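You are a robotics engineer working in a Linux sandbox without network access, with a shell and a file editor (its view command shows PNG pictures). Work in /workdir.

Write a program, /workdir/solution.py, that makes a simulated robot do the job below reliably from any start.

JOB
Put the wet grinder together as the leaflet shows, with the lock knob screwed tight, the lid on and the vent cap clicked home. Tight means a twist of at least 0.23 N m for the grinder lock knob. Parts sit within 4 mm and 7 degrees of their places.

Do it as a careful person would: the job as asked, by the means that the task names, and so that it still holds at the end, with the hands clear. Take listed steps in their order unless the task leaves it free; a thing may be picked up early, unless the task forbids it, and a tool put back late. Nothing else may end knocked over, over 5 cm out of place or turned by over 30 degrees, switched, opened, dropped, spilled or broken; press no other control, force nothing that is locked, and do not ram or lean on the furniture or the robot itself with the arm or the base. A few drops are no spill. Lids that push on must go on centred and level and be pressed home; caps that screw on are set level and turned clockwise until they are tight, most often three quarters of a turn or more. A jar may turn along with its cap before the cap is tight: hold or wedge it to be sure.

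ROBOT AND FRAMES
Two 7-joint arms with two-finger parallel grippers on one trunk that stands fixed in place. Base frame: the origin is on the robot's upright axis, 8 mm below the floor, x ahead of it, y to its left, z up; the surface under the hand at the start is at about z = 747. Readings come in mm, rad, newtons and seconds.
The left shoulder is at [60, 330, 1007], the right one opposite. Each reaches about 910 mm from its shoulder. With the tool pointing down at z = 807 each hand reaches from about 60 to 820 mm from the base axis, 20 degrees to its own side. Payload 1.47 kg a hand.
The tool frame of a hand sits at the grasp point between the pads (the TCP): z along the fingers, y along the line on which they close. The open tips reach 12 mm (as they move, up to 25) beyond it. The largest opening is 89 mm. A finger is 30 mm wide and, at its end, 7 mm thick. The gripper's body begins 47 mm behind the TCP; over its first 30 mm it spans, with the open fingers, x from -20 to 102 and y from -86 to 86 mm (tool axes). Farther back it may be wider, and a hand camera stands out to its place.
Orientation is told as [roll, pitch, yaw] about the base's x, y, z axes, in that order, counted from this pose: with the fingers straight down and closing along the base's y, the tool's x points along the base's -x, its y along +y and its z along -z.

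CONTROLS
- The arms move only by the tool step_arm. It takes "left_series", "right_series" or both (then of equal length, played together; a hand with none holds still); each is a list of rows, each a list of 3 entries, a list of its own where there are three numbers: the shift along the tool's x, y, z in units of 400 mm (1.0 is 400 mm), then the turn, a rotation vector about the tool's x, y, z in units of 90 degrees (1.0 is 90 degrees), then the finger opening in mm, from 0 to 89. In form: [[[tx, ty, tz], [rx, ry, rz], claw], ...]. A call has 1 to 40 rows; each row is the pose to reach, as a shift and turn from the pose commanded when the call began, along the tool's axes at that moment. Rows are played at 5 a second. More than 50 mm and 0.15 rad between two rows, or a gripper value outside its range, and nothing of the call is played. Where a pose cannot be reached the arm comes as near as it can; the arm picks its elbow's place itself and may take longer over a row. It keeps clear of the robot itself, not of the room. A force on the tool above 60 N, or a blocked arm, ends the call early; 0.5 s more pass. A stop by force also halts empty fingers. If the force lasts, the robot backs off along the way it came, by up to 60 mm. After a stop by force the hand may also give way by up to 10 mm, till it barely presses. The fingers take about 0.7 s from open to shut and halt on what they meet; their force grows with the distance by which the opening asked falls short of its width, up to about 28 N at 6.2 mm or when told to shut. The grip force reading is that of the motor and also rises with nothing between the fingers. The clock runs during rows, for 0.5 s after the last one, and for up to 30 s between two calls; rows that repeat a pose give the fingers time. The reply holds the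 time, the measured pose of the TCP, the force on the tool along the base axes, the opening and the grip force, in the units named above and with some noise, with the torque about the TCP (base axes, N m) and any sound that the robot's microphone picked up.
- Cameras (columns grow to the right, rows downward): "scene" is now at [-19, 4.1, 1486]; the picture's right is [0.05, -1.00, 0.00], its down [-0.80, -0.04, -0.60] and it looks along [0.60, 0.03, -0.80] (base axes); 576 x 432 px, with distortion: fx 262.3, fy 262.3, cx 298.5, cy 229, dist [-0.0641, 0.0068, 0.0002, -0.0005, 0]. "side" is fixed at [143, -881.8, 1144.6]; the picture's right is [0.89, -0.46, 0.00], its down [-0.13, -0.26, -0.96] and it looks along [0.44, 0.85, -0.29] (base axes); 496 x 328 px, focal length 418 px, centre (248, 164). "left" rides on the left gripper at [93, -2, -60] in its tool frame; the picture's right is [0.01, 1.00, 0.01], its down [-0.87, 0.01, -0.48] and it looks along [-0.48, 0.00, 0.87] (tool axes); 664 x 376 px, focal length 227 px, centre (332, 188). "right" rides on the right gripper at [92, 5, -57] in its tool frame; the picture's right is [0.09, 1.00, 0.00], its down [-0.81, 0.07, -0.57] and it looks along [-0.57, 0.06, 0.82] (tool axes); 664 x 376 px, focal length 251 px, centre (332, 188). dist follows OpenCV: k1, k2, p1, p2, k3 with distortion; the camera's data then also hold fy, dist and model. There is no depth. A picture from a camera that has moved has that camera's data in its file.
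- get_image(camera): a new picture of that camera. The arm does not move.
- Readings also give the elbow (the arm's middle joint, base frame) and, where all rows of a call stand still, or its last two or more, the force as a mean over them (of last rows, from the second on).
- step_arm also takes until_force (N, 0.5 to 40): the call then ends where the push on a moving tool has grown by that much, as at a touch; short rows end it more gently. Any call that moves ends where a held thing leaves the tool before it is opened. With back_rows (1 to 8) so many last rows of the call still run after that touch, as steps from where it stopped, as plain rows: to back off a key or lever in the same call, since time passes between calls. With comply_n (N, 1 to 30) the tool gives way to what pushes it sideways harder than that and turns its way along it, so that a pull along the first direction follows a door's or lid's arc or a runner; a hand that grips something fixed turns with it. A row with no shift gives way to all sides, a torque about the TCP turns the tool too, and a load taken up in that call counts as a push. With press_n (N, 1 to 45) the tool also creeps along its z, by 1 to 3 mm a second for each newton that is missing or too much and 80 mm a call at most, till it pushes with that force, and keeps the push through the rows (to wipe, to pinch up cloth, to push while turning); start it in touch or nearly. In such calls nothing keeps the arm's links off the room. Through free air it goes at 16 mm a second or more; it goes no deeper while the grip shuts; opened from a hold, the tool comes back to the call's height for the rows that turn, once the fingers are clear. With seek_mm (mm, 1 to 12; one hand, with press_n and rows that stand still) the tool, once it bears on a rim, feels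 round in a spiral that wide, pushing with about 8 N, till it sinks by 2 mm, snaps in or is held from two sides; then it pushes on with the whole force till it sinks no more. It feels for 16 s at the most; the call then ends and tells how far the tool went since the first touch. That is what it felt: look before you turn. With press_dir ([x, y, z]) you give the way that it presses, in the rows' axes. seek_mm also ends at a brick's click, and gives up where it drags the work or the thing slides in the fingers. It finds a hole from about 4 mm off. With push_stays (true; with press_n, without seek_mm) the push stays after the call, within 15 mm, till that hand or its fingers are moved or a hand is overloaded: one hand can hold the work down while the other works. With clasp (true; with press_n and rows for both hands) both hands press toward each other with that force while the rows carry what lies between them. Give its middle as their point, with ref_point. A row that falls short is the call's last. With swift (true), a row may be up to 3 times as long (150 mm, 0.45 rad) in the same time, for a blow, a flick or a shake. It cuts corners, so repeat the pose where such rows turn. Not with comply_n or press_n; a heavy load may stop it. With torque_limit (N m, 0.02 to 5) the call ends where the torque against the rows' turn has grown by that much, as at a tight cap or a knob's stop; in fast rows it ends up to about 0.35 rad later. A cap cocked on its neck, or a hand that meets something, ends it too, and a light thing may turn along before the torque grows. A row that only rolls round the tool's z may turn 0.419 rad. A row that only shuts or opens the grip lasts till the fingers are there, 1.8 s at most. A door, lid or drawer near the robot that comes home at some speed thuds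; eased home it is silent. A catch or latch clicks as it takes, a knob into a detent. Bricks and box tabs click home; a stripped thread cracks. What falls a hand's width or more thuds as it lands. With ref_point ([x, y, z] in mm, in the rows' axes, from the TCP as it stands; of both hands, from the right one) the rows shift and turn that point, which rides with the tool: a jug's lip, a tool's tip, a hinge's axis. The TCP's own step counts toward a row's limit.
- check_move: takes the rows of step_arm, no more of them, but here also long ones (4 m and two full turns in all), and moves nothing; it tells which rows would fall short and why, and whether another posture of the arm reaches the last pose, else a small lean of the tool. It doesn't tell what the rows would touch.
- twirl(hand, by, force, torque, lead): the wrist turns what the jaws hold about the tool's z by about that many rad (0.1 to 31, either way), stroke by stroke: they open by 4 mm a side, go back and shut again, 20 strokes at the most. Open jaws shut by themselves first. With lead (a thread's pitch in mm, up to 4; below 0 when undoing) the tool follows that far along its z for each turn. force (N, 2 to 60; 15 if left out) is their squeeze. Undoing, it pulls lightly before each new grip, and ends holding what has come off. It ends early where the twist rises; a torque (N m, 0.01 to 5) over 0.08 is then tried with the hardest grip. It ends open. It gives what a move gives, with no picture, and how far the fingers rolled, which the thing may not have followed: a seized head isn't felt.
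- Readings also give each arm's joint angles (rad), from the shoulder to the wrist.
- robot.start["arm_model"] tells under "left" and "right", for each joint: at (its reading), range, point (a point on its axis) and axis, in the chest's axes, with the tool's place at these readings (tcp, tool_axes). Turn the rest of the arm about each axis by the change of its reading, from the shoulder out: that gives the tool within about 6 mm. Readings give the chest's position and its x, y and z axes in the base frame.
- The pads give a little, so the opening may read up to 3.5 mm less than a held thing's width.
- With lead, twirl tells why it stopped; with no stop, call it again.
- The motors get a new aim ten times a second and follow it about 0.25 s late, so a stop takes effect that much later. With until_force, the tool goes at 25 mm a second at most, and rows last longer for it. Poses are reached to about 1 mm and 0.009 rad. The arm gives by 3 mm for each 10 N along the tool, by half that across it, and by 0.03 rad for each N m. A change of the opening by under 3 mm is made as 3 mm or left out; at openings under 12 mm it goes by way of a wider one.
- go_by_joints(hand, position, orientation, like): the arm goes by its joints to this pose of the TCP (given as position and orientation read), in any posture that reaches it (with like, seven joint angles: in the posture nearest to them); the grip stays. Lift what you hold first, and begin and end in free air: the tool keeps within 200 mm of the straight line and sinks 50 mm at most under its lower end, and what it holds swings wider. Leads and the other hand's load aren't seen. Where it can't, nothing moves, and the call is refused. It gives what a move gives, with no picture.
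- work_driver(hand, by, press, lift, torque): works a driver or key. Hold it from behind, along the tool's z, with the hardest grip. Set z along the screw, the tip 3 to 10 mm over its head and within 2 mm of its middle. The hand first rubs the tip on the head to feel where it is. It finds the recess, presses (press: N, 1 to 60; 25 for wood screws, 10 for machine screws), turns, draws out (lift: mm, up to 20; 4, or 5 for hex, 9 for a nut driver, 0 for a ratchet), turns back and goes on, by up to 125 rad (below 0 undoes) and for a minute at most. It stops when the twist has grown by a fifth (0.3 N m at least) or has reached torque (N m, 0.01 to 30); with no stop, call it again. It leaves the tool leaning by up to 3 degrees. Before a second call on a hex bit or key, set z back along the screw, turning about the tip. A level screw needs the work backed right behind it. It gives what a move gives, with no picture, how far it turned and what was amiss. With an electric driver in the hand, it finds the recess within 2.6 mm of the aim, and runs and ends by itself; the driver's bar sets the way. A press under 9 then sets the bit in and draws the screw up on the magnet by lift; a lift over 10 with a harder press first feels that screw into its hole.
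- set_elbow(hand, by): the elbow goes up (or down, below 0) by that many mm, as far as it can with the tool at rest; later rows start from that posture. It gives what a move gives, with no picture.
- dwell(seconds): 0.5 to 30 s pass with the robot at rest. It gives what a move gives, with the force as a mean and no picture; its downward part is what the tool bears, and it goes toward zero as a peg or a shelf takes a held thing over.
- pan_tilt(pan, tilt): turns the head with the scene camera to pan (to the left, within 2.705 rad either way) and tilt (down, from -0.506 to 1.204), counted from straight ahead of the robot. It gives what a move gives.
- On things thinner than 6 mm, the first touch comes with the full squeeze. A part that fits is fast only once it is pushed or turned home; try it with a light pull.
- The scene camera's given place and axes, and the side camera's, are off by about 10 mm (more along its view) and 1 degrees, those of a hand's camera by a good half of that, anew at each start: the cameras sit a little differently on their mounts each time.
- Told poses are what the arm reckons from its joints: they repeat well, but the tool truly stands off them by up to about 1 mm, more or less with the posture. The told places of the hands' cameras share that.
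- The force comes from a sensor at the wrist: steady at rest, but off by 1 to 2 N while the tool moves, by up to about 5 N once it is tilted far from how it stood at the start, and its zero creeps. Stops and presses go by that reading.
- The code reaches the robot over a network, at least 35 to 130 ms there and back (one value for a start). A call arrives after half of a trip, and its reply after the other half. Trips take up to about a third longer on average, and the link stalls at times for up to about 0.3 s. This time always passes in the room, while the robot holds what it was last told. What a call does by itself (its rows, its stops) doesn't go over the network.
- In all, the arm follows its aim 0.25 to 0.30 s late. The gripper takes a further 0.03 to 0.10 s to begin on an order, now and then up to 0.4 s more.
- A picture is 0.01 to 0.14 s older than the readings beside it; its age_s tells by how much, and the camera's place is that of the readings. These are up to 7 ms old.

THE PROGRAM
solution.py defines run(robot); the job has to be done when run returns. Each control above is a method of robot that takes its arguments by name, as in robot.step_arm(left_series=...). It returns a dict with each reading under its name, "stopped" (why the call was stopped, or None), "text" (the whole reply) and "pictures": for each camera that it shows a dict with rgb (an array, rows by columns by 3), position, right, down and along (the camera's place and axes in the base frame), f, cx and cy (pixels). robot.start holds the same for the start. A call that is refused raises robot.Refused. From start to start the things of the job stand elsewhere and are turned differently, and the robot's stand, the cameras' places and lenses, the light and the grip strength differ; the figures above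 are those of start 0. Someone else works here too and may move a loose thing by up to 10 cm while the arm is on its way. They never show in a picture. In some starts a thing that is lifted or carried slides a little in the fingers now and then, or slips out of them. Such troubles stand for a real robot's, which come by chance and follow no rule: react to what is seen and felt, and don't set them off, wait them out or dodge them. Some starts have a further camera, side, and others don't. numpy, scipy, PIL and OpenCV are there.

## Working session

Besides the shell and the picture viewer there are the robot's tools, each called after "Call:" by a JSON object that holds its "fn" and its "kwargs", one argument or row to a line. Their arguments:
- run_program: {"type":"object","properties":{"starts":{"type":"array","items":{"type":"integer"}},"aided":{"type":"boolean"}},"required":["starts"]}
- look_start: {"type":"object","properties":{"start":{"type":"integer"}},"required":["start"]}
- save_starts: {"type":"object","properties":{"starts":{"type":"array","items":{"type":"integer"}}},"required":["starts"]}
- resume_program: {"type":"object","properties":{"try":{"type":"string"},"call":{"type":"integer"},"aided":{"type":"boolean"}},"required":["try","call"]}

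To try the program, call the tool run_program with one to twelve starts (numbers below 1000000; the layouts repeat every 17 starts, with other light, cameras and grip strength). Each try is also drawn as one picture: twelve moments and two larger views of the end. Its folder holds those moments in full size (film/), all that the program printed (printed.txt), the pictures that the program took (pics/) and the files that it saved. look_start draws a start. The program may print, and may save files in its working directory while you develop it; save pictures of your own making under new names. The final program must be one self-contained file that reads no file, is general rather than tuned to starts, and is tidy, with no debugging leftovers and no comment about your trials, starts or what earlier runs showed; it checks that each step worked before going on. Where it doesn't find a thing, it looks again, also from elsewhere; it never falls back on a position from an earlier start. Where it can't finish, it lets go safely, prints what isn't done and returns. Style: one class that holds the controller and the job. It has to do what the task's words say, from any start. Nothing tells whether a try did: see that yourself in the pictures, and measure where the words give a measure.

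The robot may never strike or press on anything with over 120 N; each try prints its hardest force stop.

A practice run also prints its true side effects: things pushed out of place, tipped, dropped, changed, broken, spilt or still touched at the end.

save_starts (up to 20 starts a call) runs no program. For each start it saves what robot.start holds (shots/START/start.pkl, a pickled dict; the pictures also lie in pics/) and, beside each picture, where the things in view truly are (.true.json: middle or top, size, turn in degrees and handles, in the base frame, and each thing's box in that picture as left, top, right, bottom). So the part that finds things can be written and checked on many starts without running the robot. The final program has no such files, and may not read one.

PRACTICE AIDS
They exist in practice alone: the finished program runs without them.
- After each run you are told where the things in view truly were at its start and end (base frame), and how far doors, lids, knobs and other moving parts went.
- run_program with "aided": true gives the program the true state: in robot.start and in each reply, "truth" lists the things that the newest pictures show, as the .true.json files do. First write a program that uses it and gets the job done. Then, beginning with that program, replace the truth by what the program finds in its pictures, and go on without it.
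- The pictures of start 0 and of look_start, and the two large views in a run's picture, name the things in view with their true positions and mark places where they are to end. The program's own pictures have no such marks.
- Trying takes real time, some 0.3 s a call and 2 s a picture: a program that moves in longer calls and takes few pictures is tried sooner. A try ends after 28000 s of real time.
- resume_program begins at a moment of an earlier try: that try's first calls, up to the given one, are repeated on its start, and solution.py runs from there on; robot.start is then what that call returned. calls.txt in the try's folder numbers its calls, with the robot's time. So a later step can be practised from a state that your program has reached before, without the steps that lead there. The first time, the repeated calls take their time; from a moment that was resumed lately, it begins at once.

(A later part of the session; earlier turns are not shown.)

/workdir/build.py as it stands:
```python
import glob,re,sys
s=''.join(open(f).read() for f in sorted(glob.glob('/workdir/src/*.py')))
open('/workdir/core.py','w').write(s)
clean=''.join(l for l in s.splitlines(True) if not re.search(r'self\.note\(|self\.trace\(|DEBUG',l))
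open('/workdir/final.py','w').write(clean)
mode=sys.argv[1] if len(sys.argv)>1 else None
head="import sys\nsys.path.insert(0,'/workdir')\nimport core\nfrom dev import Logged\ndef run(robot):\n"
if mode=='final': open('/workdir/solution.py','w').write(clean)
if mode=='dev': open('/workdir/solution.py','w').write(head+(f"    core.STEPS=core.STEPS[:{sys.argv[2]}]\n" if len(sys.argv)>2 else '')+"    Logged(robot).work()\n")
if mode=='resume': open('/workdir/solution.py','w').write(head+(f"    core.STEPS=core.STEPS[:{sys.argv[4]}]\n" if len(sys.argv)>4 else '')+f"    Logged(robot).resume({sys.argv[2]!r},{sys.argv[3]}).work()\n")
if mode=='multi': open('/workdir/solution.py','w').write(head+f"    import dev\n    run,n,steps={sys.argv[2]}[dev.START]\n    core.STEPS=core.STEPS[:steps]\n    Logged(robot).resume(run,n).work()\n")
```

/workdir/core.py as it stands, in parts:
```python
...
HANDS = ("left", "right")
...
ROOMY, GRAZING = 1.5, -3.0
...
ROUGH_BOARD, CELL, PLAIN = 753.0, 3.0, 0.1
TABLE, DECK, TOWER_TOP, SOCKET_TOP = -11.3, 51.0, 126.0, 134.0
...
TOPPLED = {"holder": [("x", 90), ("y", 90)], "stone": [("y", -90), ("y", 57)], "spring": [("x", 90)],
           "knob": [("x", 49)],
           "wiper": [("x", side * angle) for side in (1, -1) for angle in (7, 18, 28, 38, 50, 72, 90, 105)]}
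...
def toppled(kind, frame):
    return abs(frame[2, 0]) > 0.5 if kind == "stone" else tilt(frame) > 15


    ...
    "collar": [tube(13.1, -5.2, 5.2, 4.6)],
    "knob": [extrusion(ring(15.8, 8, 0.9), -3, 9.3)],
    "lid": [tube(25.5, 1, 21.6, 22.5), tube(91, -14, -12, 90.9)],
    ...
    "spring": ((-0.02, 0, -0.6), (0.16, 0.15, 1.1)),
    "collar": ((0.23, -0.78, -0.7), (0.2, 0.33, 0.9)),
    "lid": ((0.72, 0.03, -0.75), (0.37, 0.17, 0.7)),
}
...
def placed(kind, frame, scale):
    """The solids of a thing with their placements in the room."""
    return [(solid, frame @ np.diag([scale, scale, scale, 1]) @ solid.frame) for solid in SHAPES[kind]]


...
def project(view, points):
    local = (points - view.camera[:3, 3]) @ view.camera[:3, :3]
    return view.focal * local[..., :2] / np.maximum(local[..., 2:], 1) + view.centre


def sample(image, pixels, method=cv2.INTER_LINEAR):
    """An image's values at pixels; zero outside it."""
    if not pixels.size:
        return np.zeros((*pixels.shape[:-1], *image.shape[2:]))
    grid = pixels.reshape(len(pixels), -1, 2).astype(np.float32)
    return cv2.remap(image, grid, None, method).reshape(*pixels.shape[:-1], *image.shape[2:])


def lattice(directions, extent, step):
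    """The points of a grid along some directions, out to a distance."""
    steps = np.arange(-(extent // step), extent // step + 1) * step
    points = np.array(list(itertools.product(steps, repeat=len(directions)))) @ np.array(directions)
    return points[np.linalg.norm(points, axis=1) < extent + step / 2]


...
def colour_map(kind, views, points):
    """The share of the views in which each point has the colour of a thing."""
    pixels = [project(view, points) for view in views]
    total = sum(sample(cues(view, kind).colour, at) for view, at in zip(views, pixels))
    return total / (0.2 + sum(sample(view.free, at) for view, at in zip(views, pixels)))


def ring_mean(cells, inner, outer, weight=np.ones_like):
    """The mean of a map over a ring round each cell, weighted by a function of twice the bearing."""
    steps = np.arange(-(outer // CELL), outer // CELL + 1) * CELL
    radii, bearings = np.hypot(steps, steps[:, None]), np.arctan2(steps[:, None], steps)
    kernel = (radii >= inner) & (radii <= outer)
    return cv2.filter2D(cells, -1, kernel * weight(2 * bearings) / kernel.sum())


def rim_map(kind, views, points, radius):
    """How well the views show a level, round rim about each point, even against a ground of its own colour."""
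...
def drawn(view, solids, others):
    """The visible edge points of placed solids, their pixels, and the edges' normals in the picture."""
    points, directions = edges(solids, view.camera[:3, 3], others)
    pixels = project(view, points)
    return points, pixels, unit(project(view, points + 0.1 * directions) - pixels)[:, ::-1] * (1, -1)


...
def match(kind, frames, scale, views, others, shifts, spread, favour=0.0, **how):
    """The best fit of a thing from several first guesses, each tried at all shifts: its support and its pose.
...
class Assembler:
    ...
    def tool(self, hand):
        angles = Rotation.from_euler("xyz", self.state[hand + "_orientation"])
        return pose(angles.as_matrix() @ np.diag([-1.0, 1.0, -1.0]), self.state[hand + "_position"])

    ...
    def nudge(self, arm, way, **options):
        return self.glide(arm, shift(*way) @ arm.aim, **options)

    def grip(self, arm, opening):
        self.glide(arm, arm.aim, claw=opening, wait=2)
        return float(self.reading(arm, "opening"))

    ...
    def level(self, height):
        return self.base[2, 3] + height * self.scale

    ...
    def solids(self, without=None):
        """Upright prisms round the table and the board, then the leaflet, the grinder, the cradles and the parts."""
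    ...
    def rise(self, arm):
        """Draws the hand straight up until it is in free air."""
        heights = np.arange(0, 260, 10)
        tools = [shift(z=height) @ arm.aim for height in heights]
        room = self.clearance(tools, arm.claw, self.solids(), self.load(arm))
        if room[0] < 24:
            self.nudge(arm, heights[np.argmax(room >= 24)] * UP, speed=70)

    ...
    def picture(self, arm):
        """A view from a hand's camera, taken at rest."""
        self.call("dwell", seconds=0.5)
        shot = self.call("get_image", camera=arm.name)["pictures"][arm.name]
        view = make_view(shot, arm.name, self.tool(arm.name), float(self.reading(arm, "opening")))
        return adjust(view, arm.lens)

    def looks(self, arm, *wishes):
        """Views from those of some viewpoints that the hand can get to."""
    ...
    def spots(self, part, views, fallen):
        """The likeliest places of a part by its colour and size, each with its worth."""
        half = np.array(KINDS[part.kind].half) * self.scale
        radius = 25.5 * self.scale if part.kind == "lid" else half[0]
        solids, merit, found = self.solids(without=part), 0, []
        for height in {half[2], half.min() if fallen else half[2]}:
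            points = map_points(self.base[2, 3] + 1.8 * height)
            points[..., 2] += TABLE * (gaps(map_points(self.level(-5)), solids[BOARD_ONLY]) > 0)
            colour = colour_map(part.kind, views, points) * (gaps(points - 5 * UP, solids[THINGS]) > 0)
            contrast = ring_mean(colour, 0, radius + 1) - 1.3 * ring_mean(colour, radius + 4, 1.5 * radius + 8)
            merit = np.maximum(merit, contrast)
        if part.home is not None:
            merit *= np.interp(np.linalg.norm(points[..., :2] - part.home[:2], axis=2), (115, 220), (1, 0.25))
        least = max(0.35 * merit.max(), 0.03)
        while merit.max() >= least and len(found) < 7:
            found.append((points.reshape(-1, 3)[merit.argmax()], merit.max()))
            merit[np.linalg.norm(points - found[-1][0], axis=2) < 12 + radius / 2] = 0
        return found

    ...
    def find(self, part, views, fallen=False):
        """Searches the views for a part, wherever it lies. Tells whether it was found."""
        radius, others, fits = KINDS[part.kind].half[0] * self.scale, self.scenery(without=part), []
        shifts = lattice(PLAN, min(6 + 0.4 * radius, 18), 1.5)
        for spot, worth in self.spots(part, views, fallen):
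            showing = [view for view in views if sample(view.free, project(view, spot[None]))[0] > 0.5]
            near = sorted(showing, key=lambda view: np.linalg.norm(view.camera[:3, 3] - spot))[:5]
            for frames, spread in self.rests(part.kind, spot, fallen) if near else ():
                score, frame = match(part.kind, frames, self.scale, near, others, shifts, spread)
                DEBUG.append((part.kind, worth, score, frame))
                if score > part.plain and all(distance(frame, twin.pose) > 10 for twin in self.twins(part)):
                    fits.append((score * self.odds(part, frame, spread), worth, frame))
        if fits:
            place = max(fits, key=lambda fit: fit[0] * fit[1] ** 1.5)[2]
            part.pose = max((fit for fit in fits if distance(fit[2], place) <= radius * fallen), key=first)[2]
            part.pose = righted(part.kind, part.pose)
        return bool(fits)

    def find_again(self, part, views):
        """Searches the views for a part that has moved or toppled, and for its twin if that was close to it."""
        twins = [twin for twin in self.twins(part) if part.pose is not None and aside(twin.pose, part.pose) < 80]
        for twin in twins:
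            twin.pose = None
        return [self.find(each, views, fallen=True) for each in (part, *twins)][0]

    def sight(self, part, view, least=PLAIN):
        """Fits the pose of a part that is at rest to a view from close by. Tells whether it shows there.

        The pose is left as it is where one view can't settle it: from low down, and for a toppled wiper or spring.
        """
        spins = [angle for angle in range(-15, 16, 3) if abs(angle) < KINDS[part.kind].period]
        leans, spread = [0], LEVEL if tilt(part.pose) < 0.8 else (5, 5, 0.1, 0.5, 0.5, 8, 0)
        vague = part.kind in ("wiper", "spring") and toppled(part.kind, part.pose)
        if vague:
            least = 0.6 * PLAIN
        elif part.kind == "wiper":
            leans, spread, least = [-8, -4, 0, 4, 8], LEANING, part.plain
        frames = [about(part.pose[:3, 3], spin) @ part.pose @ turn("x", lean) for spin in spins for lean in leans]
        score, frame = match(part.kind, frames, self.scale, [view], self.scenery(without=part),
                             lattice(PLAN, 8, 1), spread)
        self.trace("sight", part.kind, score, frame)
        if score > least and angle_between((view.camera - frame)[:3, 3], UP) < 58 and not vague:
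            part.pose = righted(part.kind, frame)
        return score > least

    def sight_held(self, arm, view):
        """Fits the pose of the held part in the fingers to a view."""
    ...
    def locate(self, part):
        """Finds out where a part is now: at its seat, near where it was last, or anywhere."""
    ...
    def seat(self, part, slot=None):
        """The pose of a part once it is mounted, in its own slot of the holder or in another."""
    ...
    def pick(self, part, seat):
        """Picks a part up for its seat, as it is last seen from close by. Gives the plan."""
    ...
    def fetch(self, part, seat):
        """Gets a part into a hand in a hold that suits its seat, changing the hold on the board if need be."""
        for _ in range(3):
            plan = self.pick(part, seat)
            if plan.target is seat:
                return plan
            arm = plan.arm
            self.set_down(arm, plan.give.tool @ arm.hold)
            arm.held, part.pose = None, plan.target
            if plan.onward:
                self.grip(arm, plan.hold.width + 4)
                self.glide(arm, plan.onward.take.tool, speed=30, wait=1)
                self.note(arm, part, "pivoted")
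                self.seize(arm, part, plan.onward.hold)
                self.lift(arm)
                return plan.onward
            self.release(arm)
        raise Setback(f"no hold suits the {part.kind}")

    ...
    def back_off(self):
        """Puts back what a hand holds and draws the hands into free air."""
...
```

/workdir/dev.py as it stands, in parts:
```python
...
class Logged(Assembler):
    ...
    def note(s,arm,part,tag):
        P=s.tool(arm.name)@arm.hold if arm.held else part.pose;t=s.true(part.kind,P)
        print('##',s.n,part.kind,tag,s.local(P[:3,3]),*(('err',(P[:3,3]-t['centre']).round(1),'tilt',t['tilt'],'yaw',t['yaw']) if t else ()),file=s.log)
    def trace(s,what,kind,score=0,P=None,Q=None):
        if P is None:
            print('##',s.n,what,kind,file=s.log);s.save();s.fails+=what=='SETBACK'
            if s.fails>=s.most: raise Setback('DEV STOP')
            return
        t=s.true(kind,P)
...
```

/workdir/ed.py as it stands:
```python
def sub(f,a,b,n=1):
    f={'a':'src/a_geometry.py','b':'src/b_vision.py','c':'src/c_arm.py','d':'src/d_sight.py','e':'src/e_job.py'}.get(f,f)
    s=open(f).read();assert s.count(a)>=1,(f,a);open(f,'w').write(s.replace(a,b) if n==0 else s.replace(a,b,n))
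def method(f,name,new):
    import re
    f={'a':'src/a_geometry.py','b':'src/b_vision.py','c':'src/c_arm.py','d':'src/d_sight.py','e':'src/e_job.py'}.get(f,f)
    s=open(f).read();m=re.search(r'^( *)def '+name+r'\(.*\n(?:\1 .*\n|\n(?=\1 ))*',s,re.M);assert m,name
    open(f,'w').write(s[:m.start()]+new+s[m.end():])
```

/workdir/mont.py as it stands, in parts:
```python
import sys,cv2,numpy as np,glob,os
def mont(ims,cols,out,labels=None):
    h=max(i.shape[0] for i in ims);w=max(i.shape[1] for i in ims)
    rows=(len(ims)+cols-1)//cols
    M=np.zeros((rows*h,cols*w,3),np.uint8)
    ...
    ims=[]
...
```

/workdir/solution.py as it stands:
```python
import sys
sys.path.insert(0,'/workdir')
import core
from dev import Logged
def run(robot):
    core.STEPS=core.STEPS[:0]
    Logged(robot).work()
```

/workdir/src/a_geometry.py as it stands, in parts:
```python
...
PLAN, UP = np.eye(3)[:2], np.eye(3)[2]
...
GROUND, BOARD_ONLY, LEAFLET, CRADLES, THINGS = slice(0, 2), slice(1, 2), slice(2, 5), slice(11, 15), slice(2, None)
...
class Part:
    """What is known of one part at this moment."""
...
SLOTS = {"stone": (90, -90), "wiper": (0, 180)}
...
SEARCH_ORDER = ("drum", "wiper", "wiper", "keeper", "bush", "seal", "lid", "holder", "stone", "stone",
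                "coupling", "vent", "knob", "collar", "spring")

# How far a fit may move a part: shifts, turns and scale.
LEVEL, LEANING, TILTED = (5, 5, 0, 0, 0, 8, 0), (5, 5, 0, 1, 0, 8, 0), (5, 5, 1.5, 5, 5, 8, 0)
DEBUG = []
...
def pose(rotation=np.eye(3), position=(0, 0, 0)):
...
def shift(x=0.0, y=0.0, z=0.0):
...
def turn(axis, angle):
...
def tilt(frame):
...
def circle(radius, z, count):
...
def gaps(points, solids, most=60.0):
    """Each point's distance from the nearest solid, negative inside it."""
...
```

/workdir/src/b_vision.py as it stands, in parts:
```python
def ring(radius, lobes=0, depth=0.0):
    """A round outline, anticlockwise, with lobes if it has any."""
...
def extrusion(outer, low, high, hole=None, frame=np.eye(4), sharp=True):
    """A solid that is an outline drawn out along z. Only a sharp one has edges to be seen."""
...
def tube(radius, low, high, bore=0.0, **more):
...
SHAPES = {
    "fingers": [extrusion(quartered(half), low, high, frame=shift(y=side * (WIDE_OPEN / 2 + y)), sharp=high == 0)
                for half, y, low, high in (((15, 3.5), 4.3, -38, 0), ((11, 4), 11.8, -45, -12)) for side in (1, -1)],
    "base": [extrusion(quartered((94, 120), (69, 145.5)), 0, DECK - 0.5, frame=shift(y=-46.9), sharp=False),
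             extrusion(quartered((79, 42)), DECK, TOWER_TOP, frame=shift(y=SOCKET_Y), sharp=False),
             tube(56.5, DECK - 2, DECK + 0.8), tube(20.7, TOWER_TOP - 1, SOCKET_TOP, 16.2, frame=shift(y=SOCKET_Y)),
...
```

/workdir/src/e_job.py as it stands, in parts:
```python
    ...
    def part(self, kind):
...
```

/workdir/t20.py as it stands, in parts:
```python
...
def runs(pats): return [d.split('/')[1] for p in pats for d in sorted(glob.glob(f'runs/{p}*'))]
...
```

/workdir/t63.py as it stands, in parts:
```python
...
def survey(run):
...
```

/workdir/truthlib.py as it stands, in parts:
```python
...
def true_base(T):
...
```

```bash
cd /workdir && python - <<'E'
from ed import *
sub('b','"collar": ((0.23, -0.78, -0.7), (0.2, 0.33, 0.9))','"collar": ((0.21, -0.76, -0.45), (0.2, 0.35, 1.1))')
sub('b','"lid": ((0.72, 0.03, -0.75), (0.37, 0.17, 0.7))','"lid": ((0.72, 0.06, -0.75), (0.37, 0.2, 0.7))')
sub('d','''            colour = colour_map(part.kind, views, points) * (gaps(points - 5 * UP, solids[THINGS]) > 0)
            contrast = ring_mean(colour, 0, radius + 1) - 1.3 * ring_mean(colour, radius + 4, 1.5 * radius + 8)
''','''            vacant = gaps(points - 5 * UP, solids[THINGS]) > 0
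            colour = colour_map(part.kind, views, points) * vacant
            contrast = ring_mean(colour, 0, radius + 1) - 1.3 * ring_mean(colour, radius + 4, 1.5 * radius + 8)
            if part.kind in RIMMED:
                contrast = 0.4 * contrast + 0.7 * rim_map(part.kind, views, points, radius) * vacant
''')
sub('d','by its colour and size, each','by its colour, size and rim, each')
sub('a','''                "coupling", "vent", "knob", "collar", "spring")
''','''                "coupling", "vent", "knob", "collar", "spring")
RIMMED = ("seal", "bush", "keeper", "collar", "lid", "vent")
''')
sub('d','<= radius * fallen)','<= radius * (1 + fallen) / 2)')
E
python build.py; cat > t64.py <<'E'
# all finds over surveys.  t64.py prefixes
from t63 import *
for run in runs(sys.argv[1:]):
    try: A,V,T=survey(run)
    except Exception as e: print(run,'skip',repr(e)[:40]);continue
    o=[]
    for k in SEARCH_ORDER:
        core.DEBUG.clear();p=Part(k,0);A.parts.append(p);A.find(p,V,fallen=k=='knob')
        TT=[t for t in T if NAMES.get(t['name'])==k]
        if p.pose is None: o.append(k+' NONE');continue
        t=min(TT,key=lambda t:np.linalg.norm(t['centre']-p.pose[:3,3]));e=p.pose[:3,3]-t['centre']
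        good=max([s*w**1.5 for _,w,s,f in core.DEBUG if np.linalg.norm(f[:3,3]-t['centre'])<12]+[0])
        bad=max([s*w**1.5 for _,w,s,f in core.DEBUG if min(np.linalg.norm(f[:3,3]-u['centre']) for u in TT)>25]+[1e-3])
        if abs(e).max()>4 or good<2.5*bad or (k not in SLOTS and abs(tilt(p.pose)-t['tilt'])>12):
            o.append(f"{k} {e.round().astype(int).tolist()} t{tilt(p.pose):.0f}/{t['tilt']} x{good/bad:.1f}")
            if k=='knob' and t['tilt']>20: o.append(str([(round(float(s),2),round(tilt(f))) for _,w,s,f in core.DEBUG if np.linalg.norm(f[:3,3]-t['centre'])<20]))
    print(run,' | '.join(o),flush=True)
E
(OMP_NUM_THREADS=1 python t64.py 045_start1 045_start50 045_start51 > /tmp/a.txt 2>&1 & OMP_NUM_THREADS=1 python t64.py 045_start5[2-9] > /tmp/b.txt 2>&1; wait); cat /tmp/a.txt /tmp/b.txt | cut -c1-220
python - <<'E'
from t63 import *
from mont import mont
ims=[]
for r in ('045_start119','045_start52'):
    A,V,T=survey(r);c=np.array(next(t for t in T if 'knob' in t['name'])['centre'])
    for v in sorted([v for v in V if sample(v.free,project(v,c[None]))[0]>.5],key=lambda v:np.linalg.norm(v.camera[:3,3]-c))[:5]:
        x,y=project(v,c);ims.append(cv2.resize((255*(cv2.getRectSubPix(v.raw,(50,50),(float(x),float(y)))[...,::-1]/255)**.6).astype(np.uint8),None,fx=4,fy=4,interpolation=cv2.INTER_CUBIC))
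mont(ims,5,'v/knob.png')
E
```

```text
045_start117 spring [2, -1, 1] t0/0 x1.6
045_start119 knob [-1, 0, -1] t11/50 x4.3 | [(0.22, 0), (0.24, 11), (0.23, 48)]
045_start503 knob [0, 0, 0] t0/0 x1.6
045_start506 
045_start507 
045_start515 
045_start52 spring [0, 0, 0] t0/0 x1.9
045_start521 
045_start533 bush [0, -1, -5] t0/17 x269.5
045_start543 
045_start544 
045_start557 stone [0, 0, 1] t0/90 x1.5 | stone [0, 0, 1] t0/90 x2.1
```

View /workdir/v/knob.png

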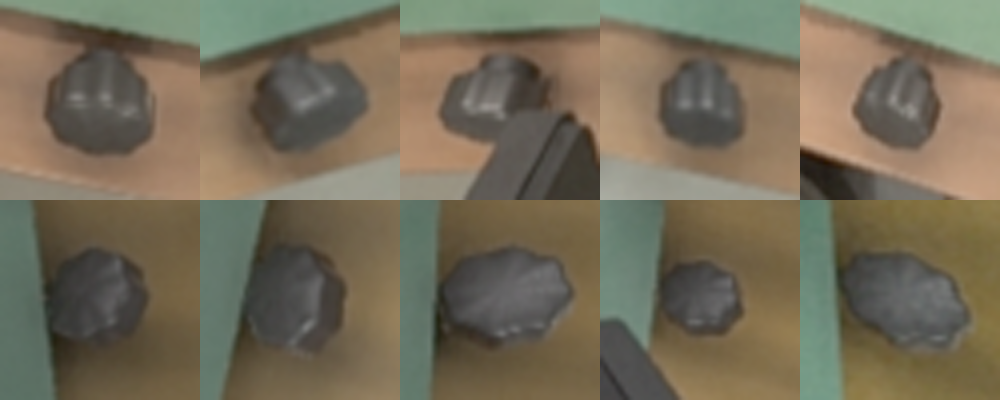

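```bash
cd /workdir && sed -n 1,36p src/b_vision.py | grep -vE '^\s*$' | cut -c1-130; cat > t65.py <<'E'
from t63 import *
D=[(r,*survey(r)) for r in ('045_start119','045_start52','045_start544','045_start503')]
for name,sh in dict(old=SHAPES['knob'],phase=[extrusion(ring(15.8,8,.9),-3,9.3,frame=turn('z',22.5))],
    hub=[extrusion(ring(15.8,8,.9),-3,9.3,frame=turn('z',22.5)),tube(8.5,-12.2,-2)],
    hub2=[extrusion(ring(15.8,8,.9),-4,10.3,frame=turn('z',22.5)),tube(9,-12.2,-2)],
    hub3=[extrusion(ring(15.8,8,.9),-2,10.3,frame=turn('z',22.5)),tube(8,-12.2,-1)]).items():
    core.SHAPES['knob']=sh;o=[]
    for r,A,V,T in D:
        t=next(t for t in T if 'knob' in t['name']);core.DEBUG.clear();p=Part('knob',0);A.parts=[p]
        A.spots=lambda *a:[(np.array(t['centre'])+(2,-2,8),.5)]
        A.find(p,V,True);o.append(' '.join(f'{s:.2f}@{tilt(f):.0f}' for _,w,s,f in core.DEBUG)+str((p.pose[:3,3]-t['centre']).round(1)))
    print(name,' | '.join(o))
E
OMP_NUM_THREADS=2 python t65.py
```

```text
def ring(radius, lobes=0, depth=0.0):
    """A round outline, anticlockwise, with lobes if it has any."""
    count = 6 * lobes or 4 * int(2.5 * np.sqrt(radius))
    angles = np.arange(count) * 2 * np.pi / count
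    return (radius + depth * np.cos(lobes * angles))[:, None] * np.c_[np.cos(angles), np.sin(angles)]
def mirrored(*upper):
    """An outline from its upper half, given from right to left."""
    return np.array([*upper, *[(x, -y) for x, y in upper[::-1]]], float)
def quartered(*quarter):
    """An outline from its first quarter."""
    return mirrored(*quarter, *[(-x, y) for x, y in quarter[::-1]])
def extrusion(outer, low, high, hole=None, frame=np.eye(4), sharp=True):
    """A solid that is an outline drawn out along z. Only a sharp one has edges to be seen."""
    loops = [outer] if hole is None else [outer, hole[::-1]]
    corners = np.vstack(loops)
    before, after = (np.vstack([np.roll(loop, k, 0) for loop in loops]) - corners for k in (1, -1))
    spacing = 1.5 + np.ptp(outer, axis=0).max() / 50
    counts = np.maximum(1, np.round(np.linalg.norm(after, axis=1) / spacing)).astype(int)
    shares = np.concatenate([(np.arange(count) + 0.5) / count for count in counts])
    sides = np.repeat(np.arange(len(corners)), counts)
    return Record(corners=corners, before=before, after=after, low=low, high=high, frame=frame, sharp=sharp,
                  rim=corners[sides] + shares[:, None] * after[sides], along=unit(after[sides]),
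                  heights=np.arange(low + spacing / 2, high, spacing),
                  size=np.hypot(np.linalg.norm(outer, axis=1).max(), (high - low) / 2))
def tube(radius, low, high, bore=0.0, **more):
    return extrusion(ring(radius), low, high, ring(bore) if bore else None, **more)
old 0.22@0 0.24@8 0.24@47[-1.1  0.  -1.3] | 0.31@0 0.28@12 0.36@50[ 0.1 -1.6 -1.7] | 0.22@0 0.32@0 0.37@12 0.19@47 0.21@48[-0.2 -0.1  2.1] | 0.40@0 0.29@48[-0.5  0.2 -0.3]
phase 0.22@0 0.24@9 0.25@47[-3.7 -2.3 -0.6] | 0.30@0 0.28@12 0.31@49[ 0.7  0.6 -4.2] | 0.22@0 0.32@0 0.36@12 0.17@48 0.24@48[-0.2 -0.1  2.2] | 0.40@0 0.29@49[-0.5  0.2 -0.3]
hub 0.22@0 0.24@12 0.25@47[-3.6 -2.2 -0. ] | 0.30@0 0.28@11 0.31@47[-0.9 -1.3 -1.8] | 0.22@0 0.32@0 0.36@12 0.18@48 0.24@48[-0.2 -0.1  2.2] | 0.40@0 0.29@49[-0.5  0.2 -0.3]
hub2 0.22@0 0.22@9 0.23@47[-3.7 -2.1  0.4] | 0.30@0 0.27@15 0.30@47[ 0.5  1.1 -4.2] | 0.21@0 0.32@0 0.35@11 0.17@47 0.23@49[-0.3 -0.   1.5] | 0.40@0 0.29@49[-0.7  0.2 -0.3]
hub3 0.22@0 0.24@11 0.25@47[-4.1 -2.7 -0.4] | 0.31@0 0.28@13 0.32@47[-1.3 -1.7 -2.2] | 0.21@0 0.32@0 0.36@12 0.17@48 0.24@48[ 0.  -0.1  1.1] | 0.40@0 0.29@49[-0.9  0.1 -0.3]
```

```bash
cd /workdir && cat > t66.py <<'E'
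from t63 import *
from mont import mont
core.SHAPES['knob']=[extrusion(ring(15.8,8,.9),-3,9.3),tube(8.5,-12.2,-2)]
ims=[]
for r in ('045_start119','045_start52'):
    A,V,T=survey(r);t=next(t for t in T if 'knob' in t['name']);c=np.array(t['centre'])
    near=sorted([v for v in V if sample(v.free,project(v,c[None]))[0]>.5],key=lambda v:np.linalg.norm(v.camera[:3,3]-c))[:5]
    F=[shift(*c)@turn('z',y)@turn('x',t['tilt'])@turn('z',s) for y in range(0,360,10) for s in (0,11,22,34)]
    s,f=match('knob',F,A.scale,near,[],lattice(np.eye(3),4,1),(5,5,5,8,8,8,0))
    print(r,s,(f[:3,3]-c).round(1),tilt(f),'above table',f[2,3]-A.level(TABLE),'down in part',np.degrees(np.arctan2(-f[2,1],-f[2,0]))%45,'truth base z',true_base(T)[0][2,3],A.base[2,3])
    for v in near:
        x,y=project(v,c);im=cv2.resize((255*(cv2.getRectSubPix(v.raw,(50,50),(float(x),float(y)))[...,::-1]/255)**.6).astype(np.uint8),None,fx=5,fy=5,interpolation=cv2.INTER_CUBIC)
        for p in drawn(v,placed('knob',f,A.scale),[])[1]: cv2.circle(im,tuple(((p-(x,y)+25)*5).round().astype(int)),1,(0,255,255),-1)
        ims.append(im)
mont(ims,5,'v/knob.png')
E
python t66.py
```

```text
045_start119 0.2584703942445732 [-0.1 -0.3  0.8] 46.52030108308005 above table 15.18455494084742 down in part 34.81418900162191 truth base z 758.6735334955968 759.8689249411258
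045_start52 0.39209400216661044 [-0.1 -0.   0.6] 45.84147598062426 above table 17.437202703999333 down in part 39.626232998035064 truth base z 750.7714110100302 750.9103090832417
```

View /workdir/v/knob.png

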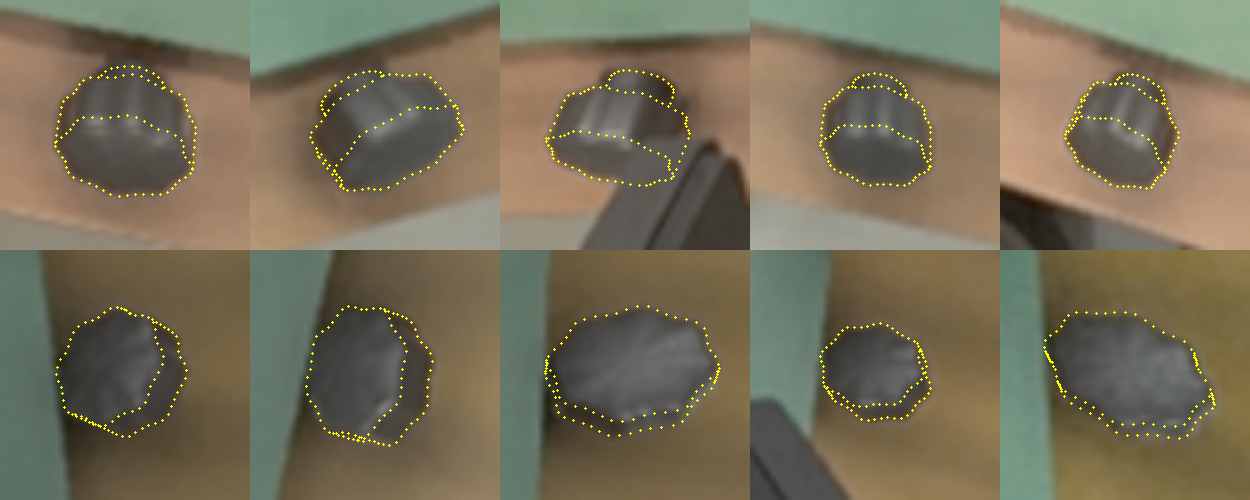

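```bash
cd /workdir && grep -n -iE "drop|opts|OPT|noscrew" dev.py | cut -c1-260; grep -n "def " dev.py | cut -c1-80 | tr '\n' ' '
```

```text
6:OPT=eval(open('/workdir/opts.txt').read())
28:    most=OPT.get('most',3)
32:        if OPT.get('noscrew'):
37:        if p.kind in OPT.get('drop',()) and not getattr(p,'dropped',0):
38:            p.dropped=1;s.nudge(arm,14*UP,speed=35);s.nudge(arm,(8+(START*7+s.n)%25)*UP,speed=100);arm.held=None;p.pose=s.tool(arm.name)@arm.hold
40:            raise Setback('dev drop '+p.kind)
43:        if OPT.pop('drag',0):
3:def vec(M): return np.r_[M[:3,3],Rotation.from_matrix(M[:3,:3]).as_rotvec(degr 8:    def __init__(s,robot): 10:    def read_arm(s,h): 13:    def call(s,control,**a): 29:    def lower(s,arm,final,short): 31:    def screw(s,arm): 35:    def lift(s,arm): 42:    def stopover(s,part,seat): 46:    def belief(s): return pickle.dumps((s.base,s.scale,s.parts,s.arms)) 47:    def true(s,kind,P): 50:    def local(s,p): return (apply(inverse(s.base),np.array([p],float))[0]/s.s 51:    def note(s,arm,part,tag): 54:    def trace(s,what,kind,score=0,P=None,Q=None): 61:    def save(s): open(f'state{s.n}.pkl','wb').write(s.belief()) 62:    def find(s,part,views,fallen=False): 67:    def mount(s,kind): 70:    def resume(s,run,n): 
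```

```bash
cd /workdir && sed -n 35,41p dev.py | cut -c1-200; sed -n 67,69p dev.py | cut -c1-200; python - <<'E'
from ed import *
sub('b','"knob": [extrusion(ring(15.8, 8, 0.9), -3, 9.3)]','"knob": [extrusion(ring(15.8, 8, 0.9), -3, 9.3), tube(8.5, -12.2, -2)]')
sub('a','"knob": [("x", 49)]','"knob": [("x", 48)]')
sub('d','''    def sight(self, part, view, least=PLAIN):''','''    def inspect(self, part):
        """Settles how a part lies by close looks from three sides."""
        arm, spot = self.arms[HANDS[int(part.pose[1, 3] < 0)]], part.pose[:3, 3]
        views = self.looks(arm, (spot, 160, -60, 10), (spot, 160, 0, -10), (spot, 160, 60, 10))
        if views:
            self.find_again(part, views)

    def sight(self, part, view, least=PLAIN):''')
sub('e','''        for _ in range(3):
            plan = self.pick(part, seat)''','''        for _ in range(3):
            if part.kind == "knob" or (part.kind in TOPPLED and toppled(part.kind, part.pose)):
                self.inspect(part)
            plan = self.pick(part, seat)''')
E
python build.py; cat > e8.py <<'E'
# practice: pick the knob up as the job would, look at it in the hand, let it fall, find it again
import sys
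sys.path.insert(0,'/workdir')
import core,dev
from core import *
from dev import Logged
def run(robot):
    A=Logged(robot);A.most=99;A.survey();p=A.part('knob');rng=np.random.default_rng(dev.START)
    for k in range(9):
        try:
            if k: A.back_off();A.locate(p)
            A.margin=ROOMY if k%2==0 else A.margin
            plan=A.fetch(p,A.seat(p));arm=plan.arm
            A.rise(arm);A.sight_held(arm,A.picture(arm));A.note(arm,p,'inhand')
            A.nudge(arm,UP*rng.uniform(0,120));arm.held=None;p.pose=A.tool(arm.name)@arm.hold
            A.nudge(arm,np.r_[rng.uniform(5,25),rng.uniform(-20,20),20],claw=arm.width+3);A.grip(arm,60);p.misses=[]
        except Setback as e:
            A.trace('SETBACK',str(e));p.misses,p.tried=p.misses+p.tried,[]
E
cp e8.py solution.py
```

```text
    def lift(s,arm):
        p=arm.held
        if p.kind in OPT.get('drop',()) and not getattr(p,'dropped',0):
            p.dropped=1;s.nudge(arm,14*UP,speed=35);s.nudge(arm,(8+(START*7+s.n)%25)*UP,speed=100);arm.held=None;p.pose=s.tool(arm.name)@arm.hold
            s.glide(arm,shift(z=30)@arm.aim,speed=60,claw=arm.width+5);s.fails-=1
            raise Setback('dev drop '+p.kind)
        super().lift(arm)
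    def mount(s,kind):
        s.tag=kind;s.fails=0;s.save();print('==',s.n,kind,'sim',s.state['time_s'],'real',round(time.time()-s.t0),'calls',round(getattr(s,'tc',0)),file=s.log)
        super().mount(kind)
```

Call:
{"fn": "run_program", "kwargs": {
  "starts": [119,52,503,507],
  "aided": true
}}

```text
start 119: the program crashed; ended at 186 s after 113 calls; force stops 0; side effects: none; picture: runs/046_start119/film.png
truly, at the start (base frame, mm): blue shaft seal middle [533.0, 343.0, 764.0], turned 130.0 degrees; black drive coupling middle [377.0, 147.0, 764.0], turned -71.0 degrees; steel grinder drum middle [698.0, 341.0, 805.0], turned 119.0 degrees; red thrust bush middle [440.0, 281.0, 764.0], turned 101.0 degrees; white stone holder middle [529.0, 211.0, 786.0], turned 165.0 degrees; roller stone middle [503.0, 106.0, 790.0], turned -1.0 degrees; blue batter wiper middle [508.0, -55.0, 790.0], turned -178.0 degrees; roller stone middle [501.0, 16.0, 790.0], turned 179.0 degrees; blue batter wiper middle [505.0, -122.0, 791.0], turned 179.0 degrees; yellow keeper disc middle [422.0, -343.0, 764.0], turned -62.0 degrees; pressure spring middle [470.0, -336.0, 769.0], turned -67.0 degrees; brass spring collar middle [535.0, -434.0, 753.0], turned -107.0 degrees; clear grinder lid middle [663.0, -310.0, 780.0], turned 108.0 degrees; grinder lock knob middle [358.0, -165.0, 763.0], turned -27.0 degrees; white vent cap middle [437.0, -273.0, 766.0], turned 66.0 degrees; green work board middle [579.0, -30.0, 760.0], turned -91.0 degrees
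truly, at the end (base frame, mm): blue shaft seal middle [533.0, 343.0, 764.0], turned 130.0 degrees; black drive coupling middle [377.0, 147.0, 764.0], turned -71.0 degrees; steel grinder drum middle [698.0, 341.0, 805.0], turned 119.0 degrees; red thrust bush middle [440.0, 281.0, 764.0], turned 101.0 degrees; white stone holder middle [529.0, 211.0, 786.0], turned 165.0 degrees; roller stone middle [503.0, 106.0, 790.0], turned -1.0 degrees; blue batter wiper middle [508.0, -55.0, 790.0], turned -178.0 degrees; roller stone middle [501.0, 16.0, 790.0], turned 179.0 degrees; blue batter wiper middle [505.0, -122.0, 791.0], turned 179.0 degrees; yellow keeper disc middle [422.0, -343.0, 764.0], turned -62.0 degrees; pressure spring middle [470.0, -336.0, 769.0], turned -67.0 degrees; brass spring collar middle [535.0, -434.0, 753.0], turned -107.0 degrees; clear grinder lid middle [663.0, -310.0, 780.0], turned 108.0 degrees; grinder lock knob middle [392.0, -134.0, 776.0], turned -61.0 degrees; white vent cap middle [437.0, -273.0, 766.0], turned 66.0 degrees; green work board middle [579.0, -30.0, 760.0], turned -91.0 degrees
Traceback (most recent call last):
  File "solution.py", line 13, in run
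    plan=A.fetch(p,A.seat(p));arm=plan.arm
  File "/workdir/core.py", line 1601, in fetch
    plan = self.pick(part, seat)
  File "/workdir/core.py", line 1594, in pick
    raise Setback(f"the {part.kind} does not stay in one place")
core.Setback: the knob does not stay in one place

During handling of the above exception, another exception occurred:

Traceback (most recent call last):
  File "solution.py", line 18, in run
    A.trace('SETBACK',str(e));p.misses,p.tried=p.misses+p.tried,[]
    ~~~~~~~^^^^^^^^^^^^^^^^^^
  File "/workdir/dev.py", line 56, in trace
    print('##',s.n,what,kind,file=s.log);s.save();s.fails+=what=='SETBACK'
                                                  ^^^^^^^
AttributeError: 'Logged' object has no attribute 'fails'

start 52: the program crashed; ended at 217 s after 131 calls; force stops 0; side effects: wg knob on the floor; picture: runs/046_start52/film.png
truly, at the start (base frame, mm): blue shaft seal middle [458.0, 40.0, 754.0], turned 105.0 degrees; black drive coupling middle [633.0, 196.0, 760.0], turned 118.0 degrees; steel grinder drum middle [807.0, 283.0, 799.0], turned 121.0 degrees; red thrust bush middle [542.0, 338.0, 757.0], turned 169.0 degrees; white stone holder middle [513.0, 245.0, 779.0], turned -131.0 degrees; roller stone middle [592.0, 102.0, 783.0], turned -4.0 degrees; blue batter wiper middle [592.0, -118.0, 784.0], turned 165.0 degrees; roller stone middle [586.0, -3.0, 783.0], turned 177.0 degrees; blue batter wiper middle [582.0, -159.0, 784.0], turned 176.0 degrees; yellow keeper disc middle [600.0, -222.0, 756.0], turned -156.0 degrees; pressure spring middle [582.0, -434.0, 762.0], turned -139.0 degrees; brass spring collar middle [476.0, -337.0, 756.0], turned 133.0 degrees; clear grinder lid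 middle [733.0, -356.0, 774.0], turned -99.0 degrees; grinder lock knob middle [521.0, -457.0, 756.0], turned -2.0 degrees; white vent cap middle [574.0, -320.0, 759.0], turned -143.0 degrees; green work board middle [666.0, -54.0, 752.0], turned -93.0 degrees
truly, at the end (base frame, mm): blue shaft seal middle [458.0, 40.0, 754.0], turned 105.0 degrees; black drive coupling middle [633.0, 196.0, 760.0], turned 118.0 degrees; steel grinder drum middle [807.0, 283.0, 799.0], turned 121.0 degrees; red thrust bush middle [542.0, 338.0, 757.0], turned 169.0 degrees; white stone holder middle [513.0, 245.0, 779.0], turned -131.0 degrees; roller stone middle [592.0, 102.0, 783.0], turned -4.0 degrees; blue batter wiper middle [592.0, -118.0, 784.0], turned 165.0 degrees; roller stone middle [586.0, -3.0, 783.0], turned 177.0 degrees; blue batter wiper middle [582.0, -159.0, 784.0], turned 176.0 degrees; yellow keeper disc middle [600.0, -222.0, 756.0], turned -156.0 degrees; pressure spring middle [582.0, -434.0, 762.0], turned -139.0 degrees; brass spring collar middle [476.0, -337.0, 756.0], turned 133.0 degrees; clear grinder lid middle [733.0, -356.0, 774.0], turned -99.0 degrees; grinder lock knob middle [380.0, -1604.0, 17.0], turned -69.0 degrees; white vent cap middle [574.0, -320.0, 759.0], turned -143.0 degrees; green checked napkin middle [691.0, -660.0, 757.0], its own corners [[799.0, -692.0, 740.0], [785.0, -591.0, 740.0], [601.0, -646.0, 740.0], [702.0, -776.0, 743.0]], 29% lying open
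Traceback (most recent call last):
  File "solution.py", line 13, in run
    plan=A.fetch(p,A.seat(p));arm=plan.arm
  File "/workdir/core.py", line 1601, in fetch
    plan = self.pick(part, seat)
  File "/workdir/core.py", line 1579, in pick
    plan, planned = self.plan(part, part.pose, seat) or self.stopover(part, seat), part.pose
                                                        ~~~~~~~~~~~~~^^^^^^^^^^^^
  File "/workdir/dev.py", line 45, in stopover
    r=super().stopover(part,seat);print('##',s.n,'STOPOVER',part.kind,round(r.hold.width),desc(r.take.tool),'onward',bool(r.onward),file=s.log);return r
  File "/workdir/core.py", line 1448, in stopover
    raise Hemmed(f"there is no hold on the {part.kind}")
core.Hemmed: there is no hold on the knob

During handling of the above exception, another exception occurred:

Traceback (most recent call last):
  File "solution.py", line 18, in run
    A.trace('SETBACK',str(e));p.misses,p.tried=p.misses+p.tried,[]
    ~~~~~~~^^^^^^^^^^^^^^^^^^
  File "/workdir/dev.py", line 56, in trace
    print('##',s.n,what,kind,file=s.log);s.save();s.fails+=what=='SETBACK'
                                                  ^^^^^^^
AttributeError: 'Logged' object has no attribute 'fails'

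start 503: the program crashed; ended at 177 s after 102 calls; force stops 0; side effects: wg knob was dropped, not set down; picture: runs/046_start503/film.png
truly, at the start (base frame, mm): blue shaft seal middle [302.0, 205.0, 762.0], turned -155.0 degrees; black drive coupling middle [368.0, -168.0, 765.0], turned -25.0 degrees; steel grinder drum middle [571.0, 429.0, 804.0], turned 91.0 degrees; red thrust bush middle [320.0, 284.0, 762.0], turned -28.0 degrees; white stone holder middle [427.0, 360.0, 785.0], turned -83.0 degrees; roller stone middle [415.0, 229.0, 788.0], turned 3.0 degrees; blue batter wiper middle [431.0, 39.0, 790.0], turned -177.0 degrees; roller stone middle [418.0, 134.0, 789.0], turned 7.0 degrees; blue batter wiper middle [436.0, 2.0, 789.0], turned -178.0 degrees; yellow keeper disc middle [463.0, -108.0, 761.0], turned -167.0 degrees; pressure spring middle [435.0, -258.0, 767.0], turned 164.0 degrees; brass spring collar middle [376.0, -88.0, 761.0], turned -15.0 degrees; clear grinder lid middle [625.0, -256.0, 779.0], turned -149.0 degrees; grinder lock knob middle [553.0, -131.0, 769.0], turned 133.0 degrees; white vent cap middle [375.0, 449.0, 764.0], turned 54.0 degrees; wet grinder base middle [589.0, 87.0, 871.0], turned -87.0 degrees
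truly, at the end (base frame, mm): blue shaft seal middle [302.0, 205.0, 762.0], turned -155.0 degrees; black drive coupling middle [368.0, -168.0, 765.0], turned -25.0 degrees; steel grinder drum middle [571.0, 429.0, 804.0], turned 91.0 degrees; red thrust bush middle [320.0, 284.0, 762.0], turned -28.0 degrees; white stone holder middle [427.0, 360.0, 785.0], turned -83.0 degrees; roller stone middle [415.0, 229.0, 788.0], turned 3.0 degrees; blue batter wiper middle [431.0, 39.0, 790.0], turned -177.0 degrees; roller stone middle [418.0, 134.0, 789.0], turned 7.0 degrees; blue batter wiper middle [436.0, 2.0, 789.0], turned -178.0 degrees; yellow keeper disc middle [463.0, -108.0, 761.0], turned -167.0 degrees; pressure spring middle [435.0, -258.0, 767.0], turned 164.0 degrees; brass spring collar middle [376.0, -88.0, 761.0], turned -15.0 degrees; clear grinder lid middle [625.0, -256.0, 779.0], turned -149.0 degrees; grinder lock knob middle [553.0, -98.0, 774.0], turned -176.0 degrees; white vent cap middle [375.0, 449.0, 764.0], turned 54.0 degrees; wet grinder base middle [589.0, 87.0, 871.0], turned -87.0 degrees
Traceback (most recent call last):
  File "solution.py", line 13, in run
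    plan=A.fetch(p,A.seat(p));arm=plan.arm
  File "/workdir/core.py", line 1601, in fetch
    plan = self.pick(part, seat)
  File "/workdir/core.py", line 1585, in pick
    if self.unmoved(arm, part, planned, leeway):
       ~~~~~~~~~~~~^^^^^^^^^^^^^^^^^^^^^^^^^^^^
  File "/workdir/core.py", line 1572, in unmoved
    raise Setback(f"the {part.kind} is not where it was")
core.Setback: the knob is not where it was

During handling of the above exception, another exception occurred:

Traceback (most recent call last):
  File "solution.py", line 18, in run
    A.trace('SETBACK',str(e));p.misses,p.tried=p.misses+p.tried,[]
    ~~~~~~~^^^^^^^^^^^^^^^^^^
  File "/workdir/dev.py", line 56, in trace
    print('##',s.n,what,kind,file=s.log);s.save();s.fails+=what=='SETBACK'
                                                  ^^^^^^^
AttributeError: 'Logged' object has no attribute 'fails'

start 507: the program crashed; ended at 183 s after 99 calls; force stops 0; side effects: wg knob is still touched; picture: runs/046_start507/film.png
truly, at the start (base frame, mm): blue shaft seal middle [294.0, 254.0, 766.0], turned 0.0 degrees; black drive coupling middle [396.0, 449.0, 764.0], turned -27.0 degrees; steel grinder drum middle [571.0, 365.0, 809.0], turned -147.0 degrees; red thrust bush middle [406.0, 370.0, 766.0], turned -6.0 degrees; white stone holder middle [315.0, 141.0, 789.0], turned 63.0 degrees; roller stone middle [415.0, 187.0, 793.0], turned 8.0 degrees; blue batter wiper middle [426.0, 16.0, 793.0], turned -164.0 degrees; roller stone middle [425.0, 87.0, 793.0], turned -175.0 degrees; blue batter wiper middle [425.0, -73.0, 793.0], turned -175.0 degrees; yellow keeper disc middle [456.0, -207.0, 766.0], turned 157.0 degrees; pressure spring middle [474.0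, -308.0, 771.0], turned -59.0 degrees; brass spring collar middle [437.0, -390.0, 754.0], turned 150.0 degrees; clear grinder lid middle [625.0, -246.0, 783.0], turned -60.0 degrees; grinder lock knob middle [357.0, -278.0, 773.0], turned 104.0 degrees; white vent cap middle [382.0, -190.0, 768.0], turned 131.0 degrees; wet grinder base middle [595.0, 46.0, 875.0], turned -85.0 degrees
truly, at the end (base frame, mm): blue shaft seal middle [294.0, 254.0, 766.0], turned 0.0 degrees; black drive coupling middle [396.0, 449.0, 764.0], turned -27.0 degrees; steel grinder drum middle [571.0, 365.0, 809.0], turned -147.0 degrees; red thrust bush middle [406.0, 370.0, 766.0], turned -6.0 degrees; white stone holder middle [315.0, 141.0, 789.0], turned 63.0 degrees; roller stone middle [415.0, 187.0, 793.0], turned 8.0 degrees; blue batter wiper middle [426.0, 16.0, 793.0], turned -164.0 degrees; roller stone middle [425.0, 87.0, 793.0], turned -175.0 degrees; blue batter wiper middle [425.0, -73.0, 793.0], turned -175.0 degrees; yellow keeper disc middle [456.0, -207.0, 766.0], turned 157.0 degrees; pressure spring middle [474.0, -308.0, 771.0], turned -59.0 degrees; brass spring collar middle [437.0, -390.0, 754.0], turned 150.0 degrees; clear grinder lid middle [625.0, -246.0, 783.0], turned -60.0 degrees; grinder lock knob middle [394.0, -275.0, 778.0], turned 101.0 degrees; white vent cap middle [382.0, -190.0, 768.0], turned 131.0 degrees; green work board middle [511.0, 48.0, 761.0], turned -85.0 degrees
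Traceback (most recent call last):
  File "solution.py", line 13, in run
    plan=A.fetch(p,A.seat(p));arm=plan.arm
  File "/workdir/core.py", line 1601, in fetch
    plan = self.pick(part, seat)
  File "/workdir/core.py", line 1590, in pick
    self.seize(arm, part, plan.hold)
    ~~~~~~~~~~^^^^^^^^^^^^^^^^^^^^^^
  File "/workdir/core.py", line 1536, in seize
    raise Setback(f"the fingers missed the {part.kind}")
core.Setback: the fingers missed the knob

During handling of the above exception, another exception occurred:

Traceback (most recent call last):
  File "solution.py", line 18, in run
    A.trace('SETBACK',str(e));p.misses,p.tried=p.misses+p.tried,[]
    ~~~~~~~^^^^^^^^^^^^^^^^^^
  File "/workdir/dev.py", line 56, in trace
    print('##',s.n,what,kind,file=s.log);s.save();s.fails+=what=='SETBACK'
                                                  ^^^^^^^
AttributeError: 'Logged' object has no attribute 'fails'
```

```bash
cd /workdir && cat > kn.sh <<'E'
#!/bin/bash
for d in /workdir/runs/$1; do echo "--- ${d##*/}"; grep -E "^##" $d/log.txt | grep -E "${2:-knob}" | grep -vE "${3:-sight|held}" | sed -E 's/  +/ /g; s/\[ /[/g; s/ \]/]/g; s/^## //; s/next\[[^]]*\] //; s/knob //' | cut -c1-110; done
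E
chmod +x kn.sh; ./kn.sh '046*'
```

```text
--- 046_start119
42 p11 find w0.54 0.25 [-302.9 -176.4 3.2] t 47.3 err [-3.6 0.4 0.] tilt 50
51 p14 find w0.58 0.26 [-299.1 -176.1 3.2] t 47.0 err [0.1 0.6 0.] tilt 50
64 lifted [-301.2 -176.3 57.7] err [-1. 0.4 1.4] tilt 48 yaw -28.0
66 inhand [-301.8 -176.6 56.7] err [-1.6 0.1 0.5] tilt 48 yaw -28.0
80 p20 find w0.52 0.26 [-262.8 -143.5 12.2] t 0.0 err [2.9 1.5 -4.] tilt 90
89 p23 find w0.53 0.18 [-262.7 -143.8 12.2] t 0.0 err [3. 1.2 -4.] tilt 90
113 SETBACK the does not stay in one place
--- 046_start503
42 p11 find w0.47 0.4 [-45.9 -252.7 12.2] t 0.0 err [-0.1 0.2 -1.1] tilt 0
52 p14 find w0.56 0.44 [-45.6 -252.7 12.2] t 0.0 err [0.2 0.3 -1.1] tilt 0
67 lifted [-44.8 -252.5 63.1] err [2. 0.5 -0.6] tilt 0 yaw 133.0
70 inhand [-44.8 -252.3 91.1] err [2. 0.7 -1.1] tilt 0 yaw 133.0
85 p20 find w0.52 0.21 [-44.1 -217.2 12.2] t 0.0 err [-0.3 4.7 -6.1] tilt 90
95 p23 find w0.51 0.18 [-44.9 -218.4 12.2] t 0.0 err [-1. 3.3 -6.1] tilt 90
102 SETBACK the is not where it was
--- 046_start507
42 p11 find w0.73 0.34 [-256.2 -335.7 12.2] t 0.0 err [-0.9 -0.7 0.6] tilt 0
51 p14 find w0.70 0.26 [-255.2 -335.4 12.2] t 0.0 err [0.1 -0.2 0.6] tilt 0
64 lifted [-257.2 -337.1 63.6] err [-0.8 -2.2 0.3] tilt 0 yaw 104.0
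66 inhand [-257. -337.1 63.7] err [-0.6 -2.3 0.4] tilt 0 yaw 104.0
80 p20 find w0.48 0.17 [-221.2 -337. 12.2] t 0.0 err [1.6 -0.6 -4.4] tilt 90
89 p23 find w0.52 0.15 [-219.7 -336.7 12.2] t 0.0 err [3.2 -0.2 -4.4] tilt 90
99 SETBACK the fingers missed the knob
--- 046_start52
42 p11 find w0.66 0.36 [-194.8 -432.7 3.2] t 49.0 err [0.2 -1.9 -1.8] tilt 47
51 p14 find w0.61 0.23 [-194.8 -432. 3.2] t 48.5 err [0.3 -1.1 -1.8] tilt 47
64 lifted [-195.3 -433.2 55.5] err [-0.4 0.7 -1.2] tilt 44 yaw 8.0
66 inhand [-195.3 -433.7 55.5] err [-0.4 0.1 -0.2] tilt 44 yaw 8.0
80 p20 find w0.57 0.34 [-195.9 -455.5 3.2] t 46.3 err [-0.3 0.5 -1.8] tilt 49
89 p23 find w0.59 0.26 [-196. -455.2 3.2] t 47.7 err [-0.5 0.8 -1.8] tilt 49
106 lifted [-198. -453.5 54.2] err [-0.4 1.6 -1.6] tilt 49 yaw -18.0
108 inhand [-198.1 -454.7 53.7] err [-0.5 1.5 -2.1] tilt 49 yaw -18.0
122 p30 find w0.11 0.09 [-156.7 -310.6 14.5] t 47.2 err [188.3 1270.2 749.] tilt 90
131 p33 find w0.10 0.33 [-151.2 -295.4 14.5] t 47.9 err [195. 1285.7 749.] tilt 90
131 SETBACK there is no hold on the knob
```

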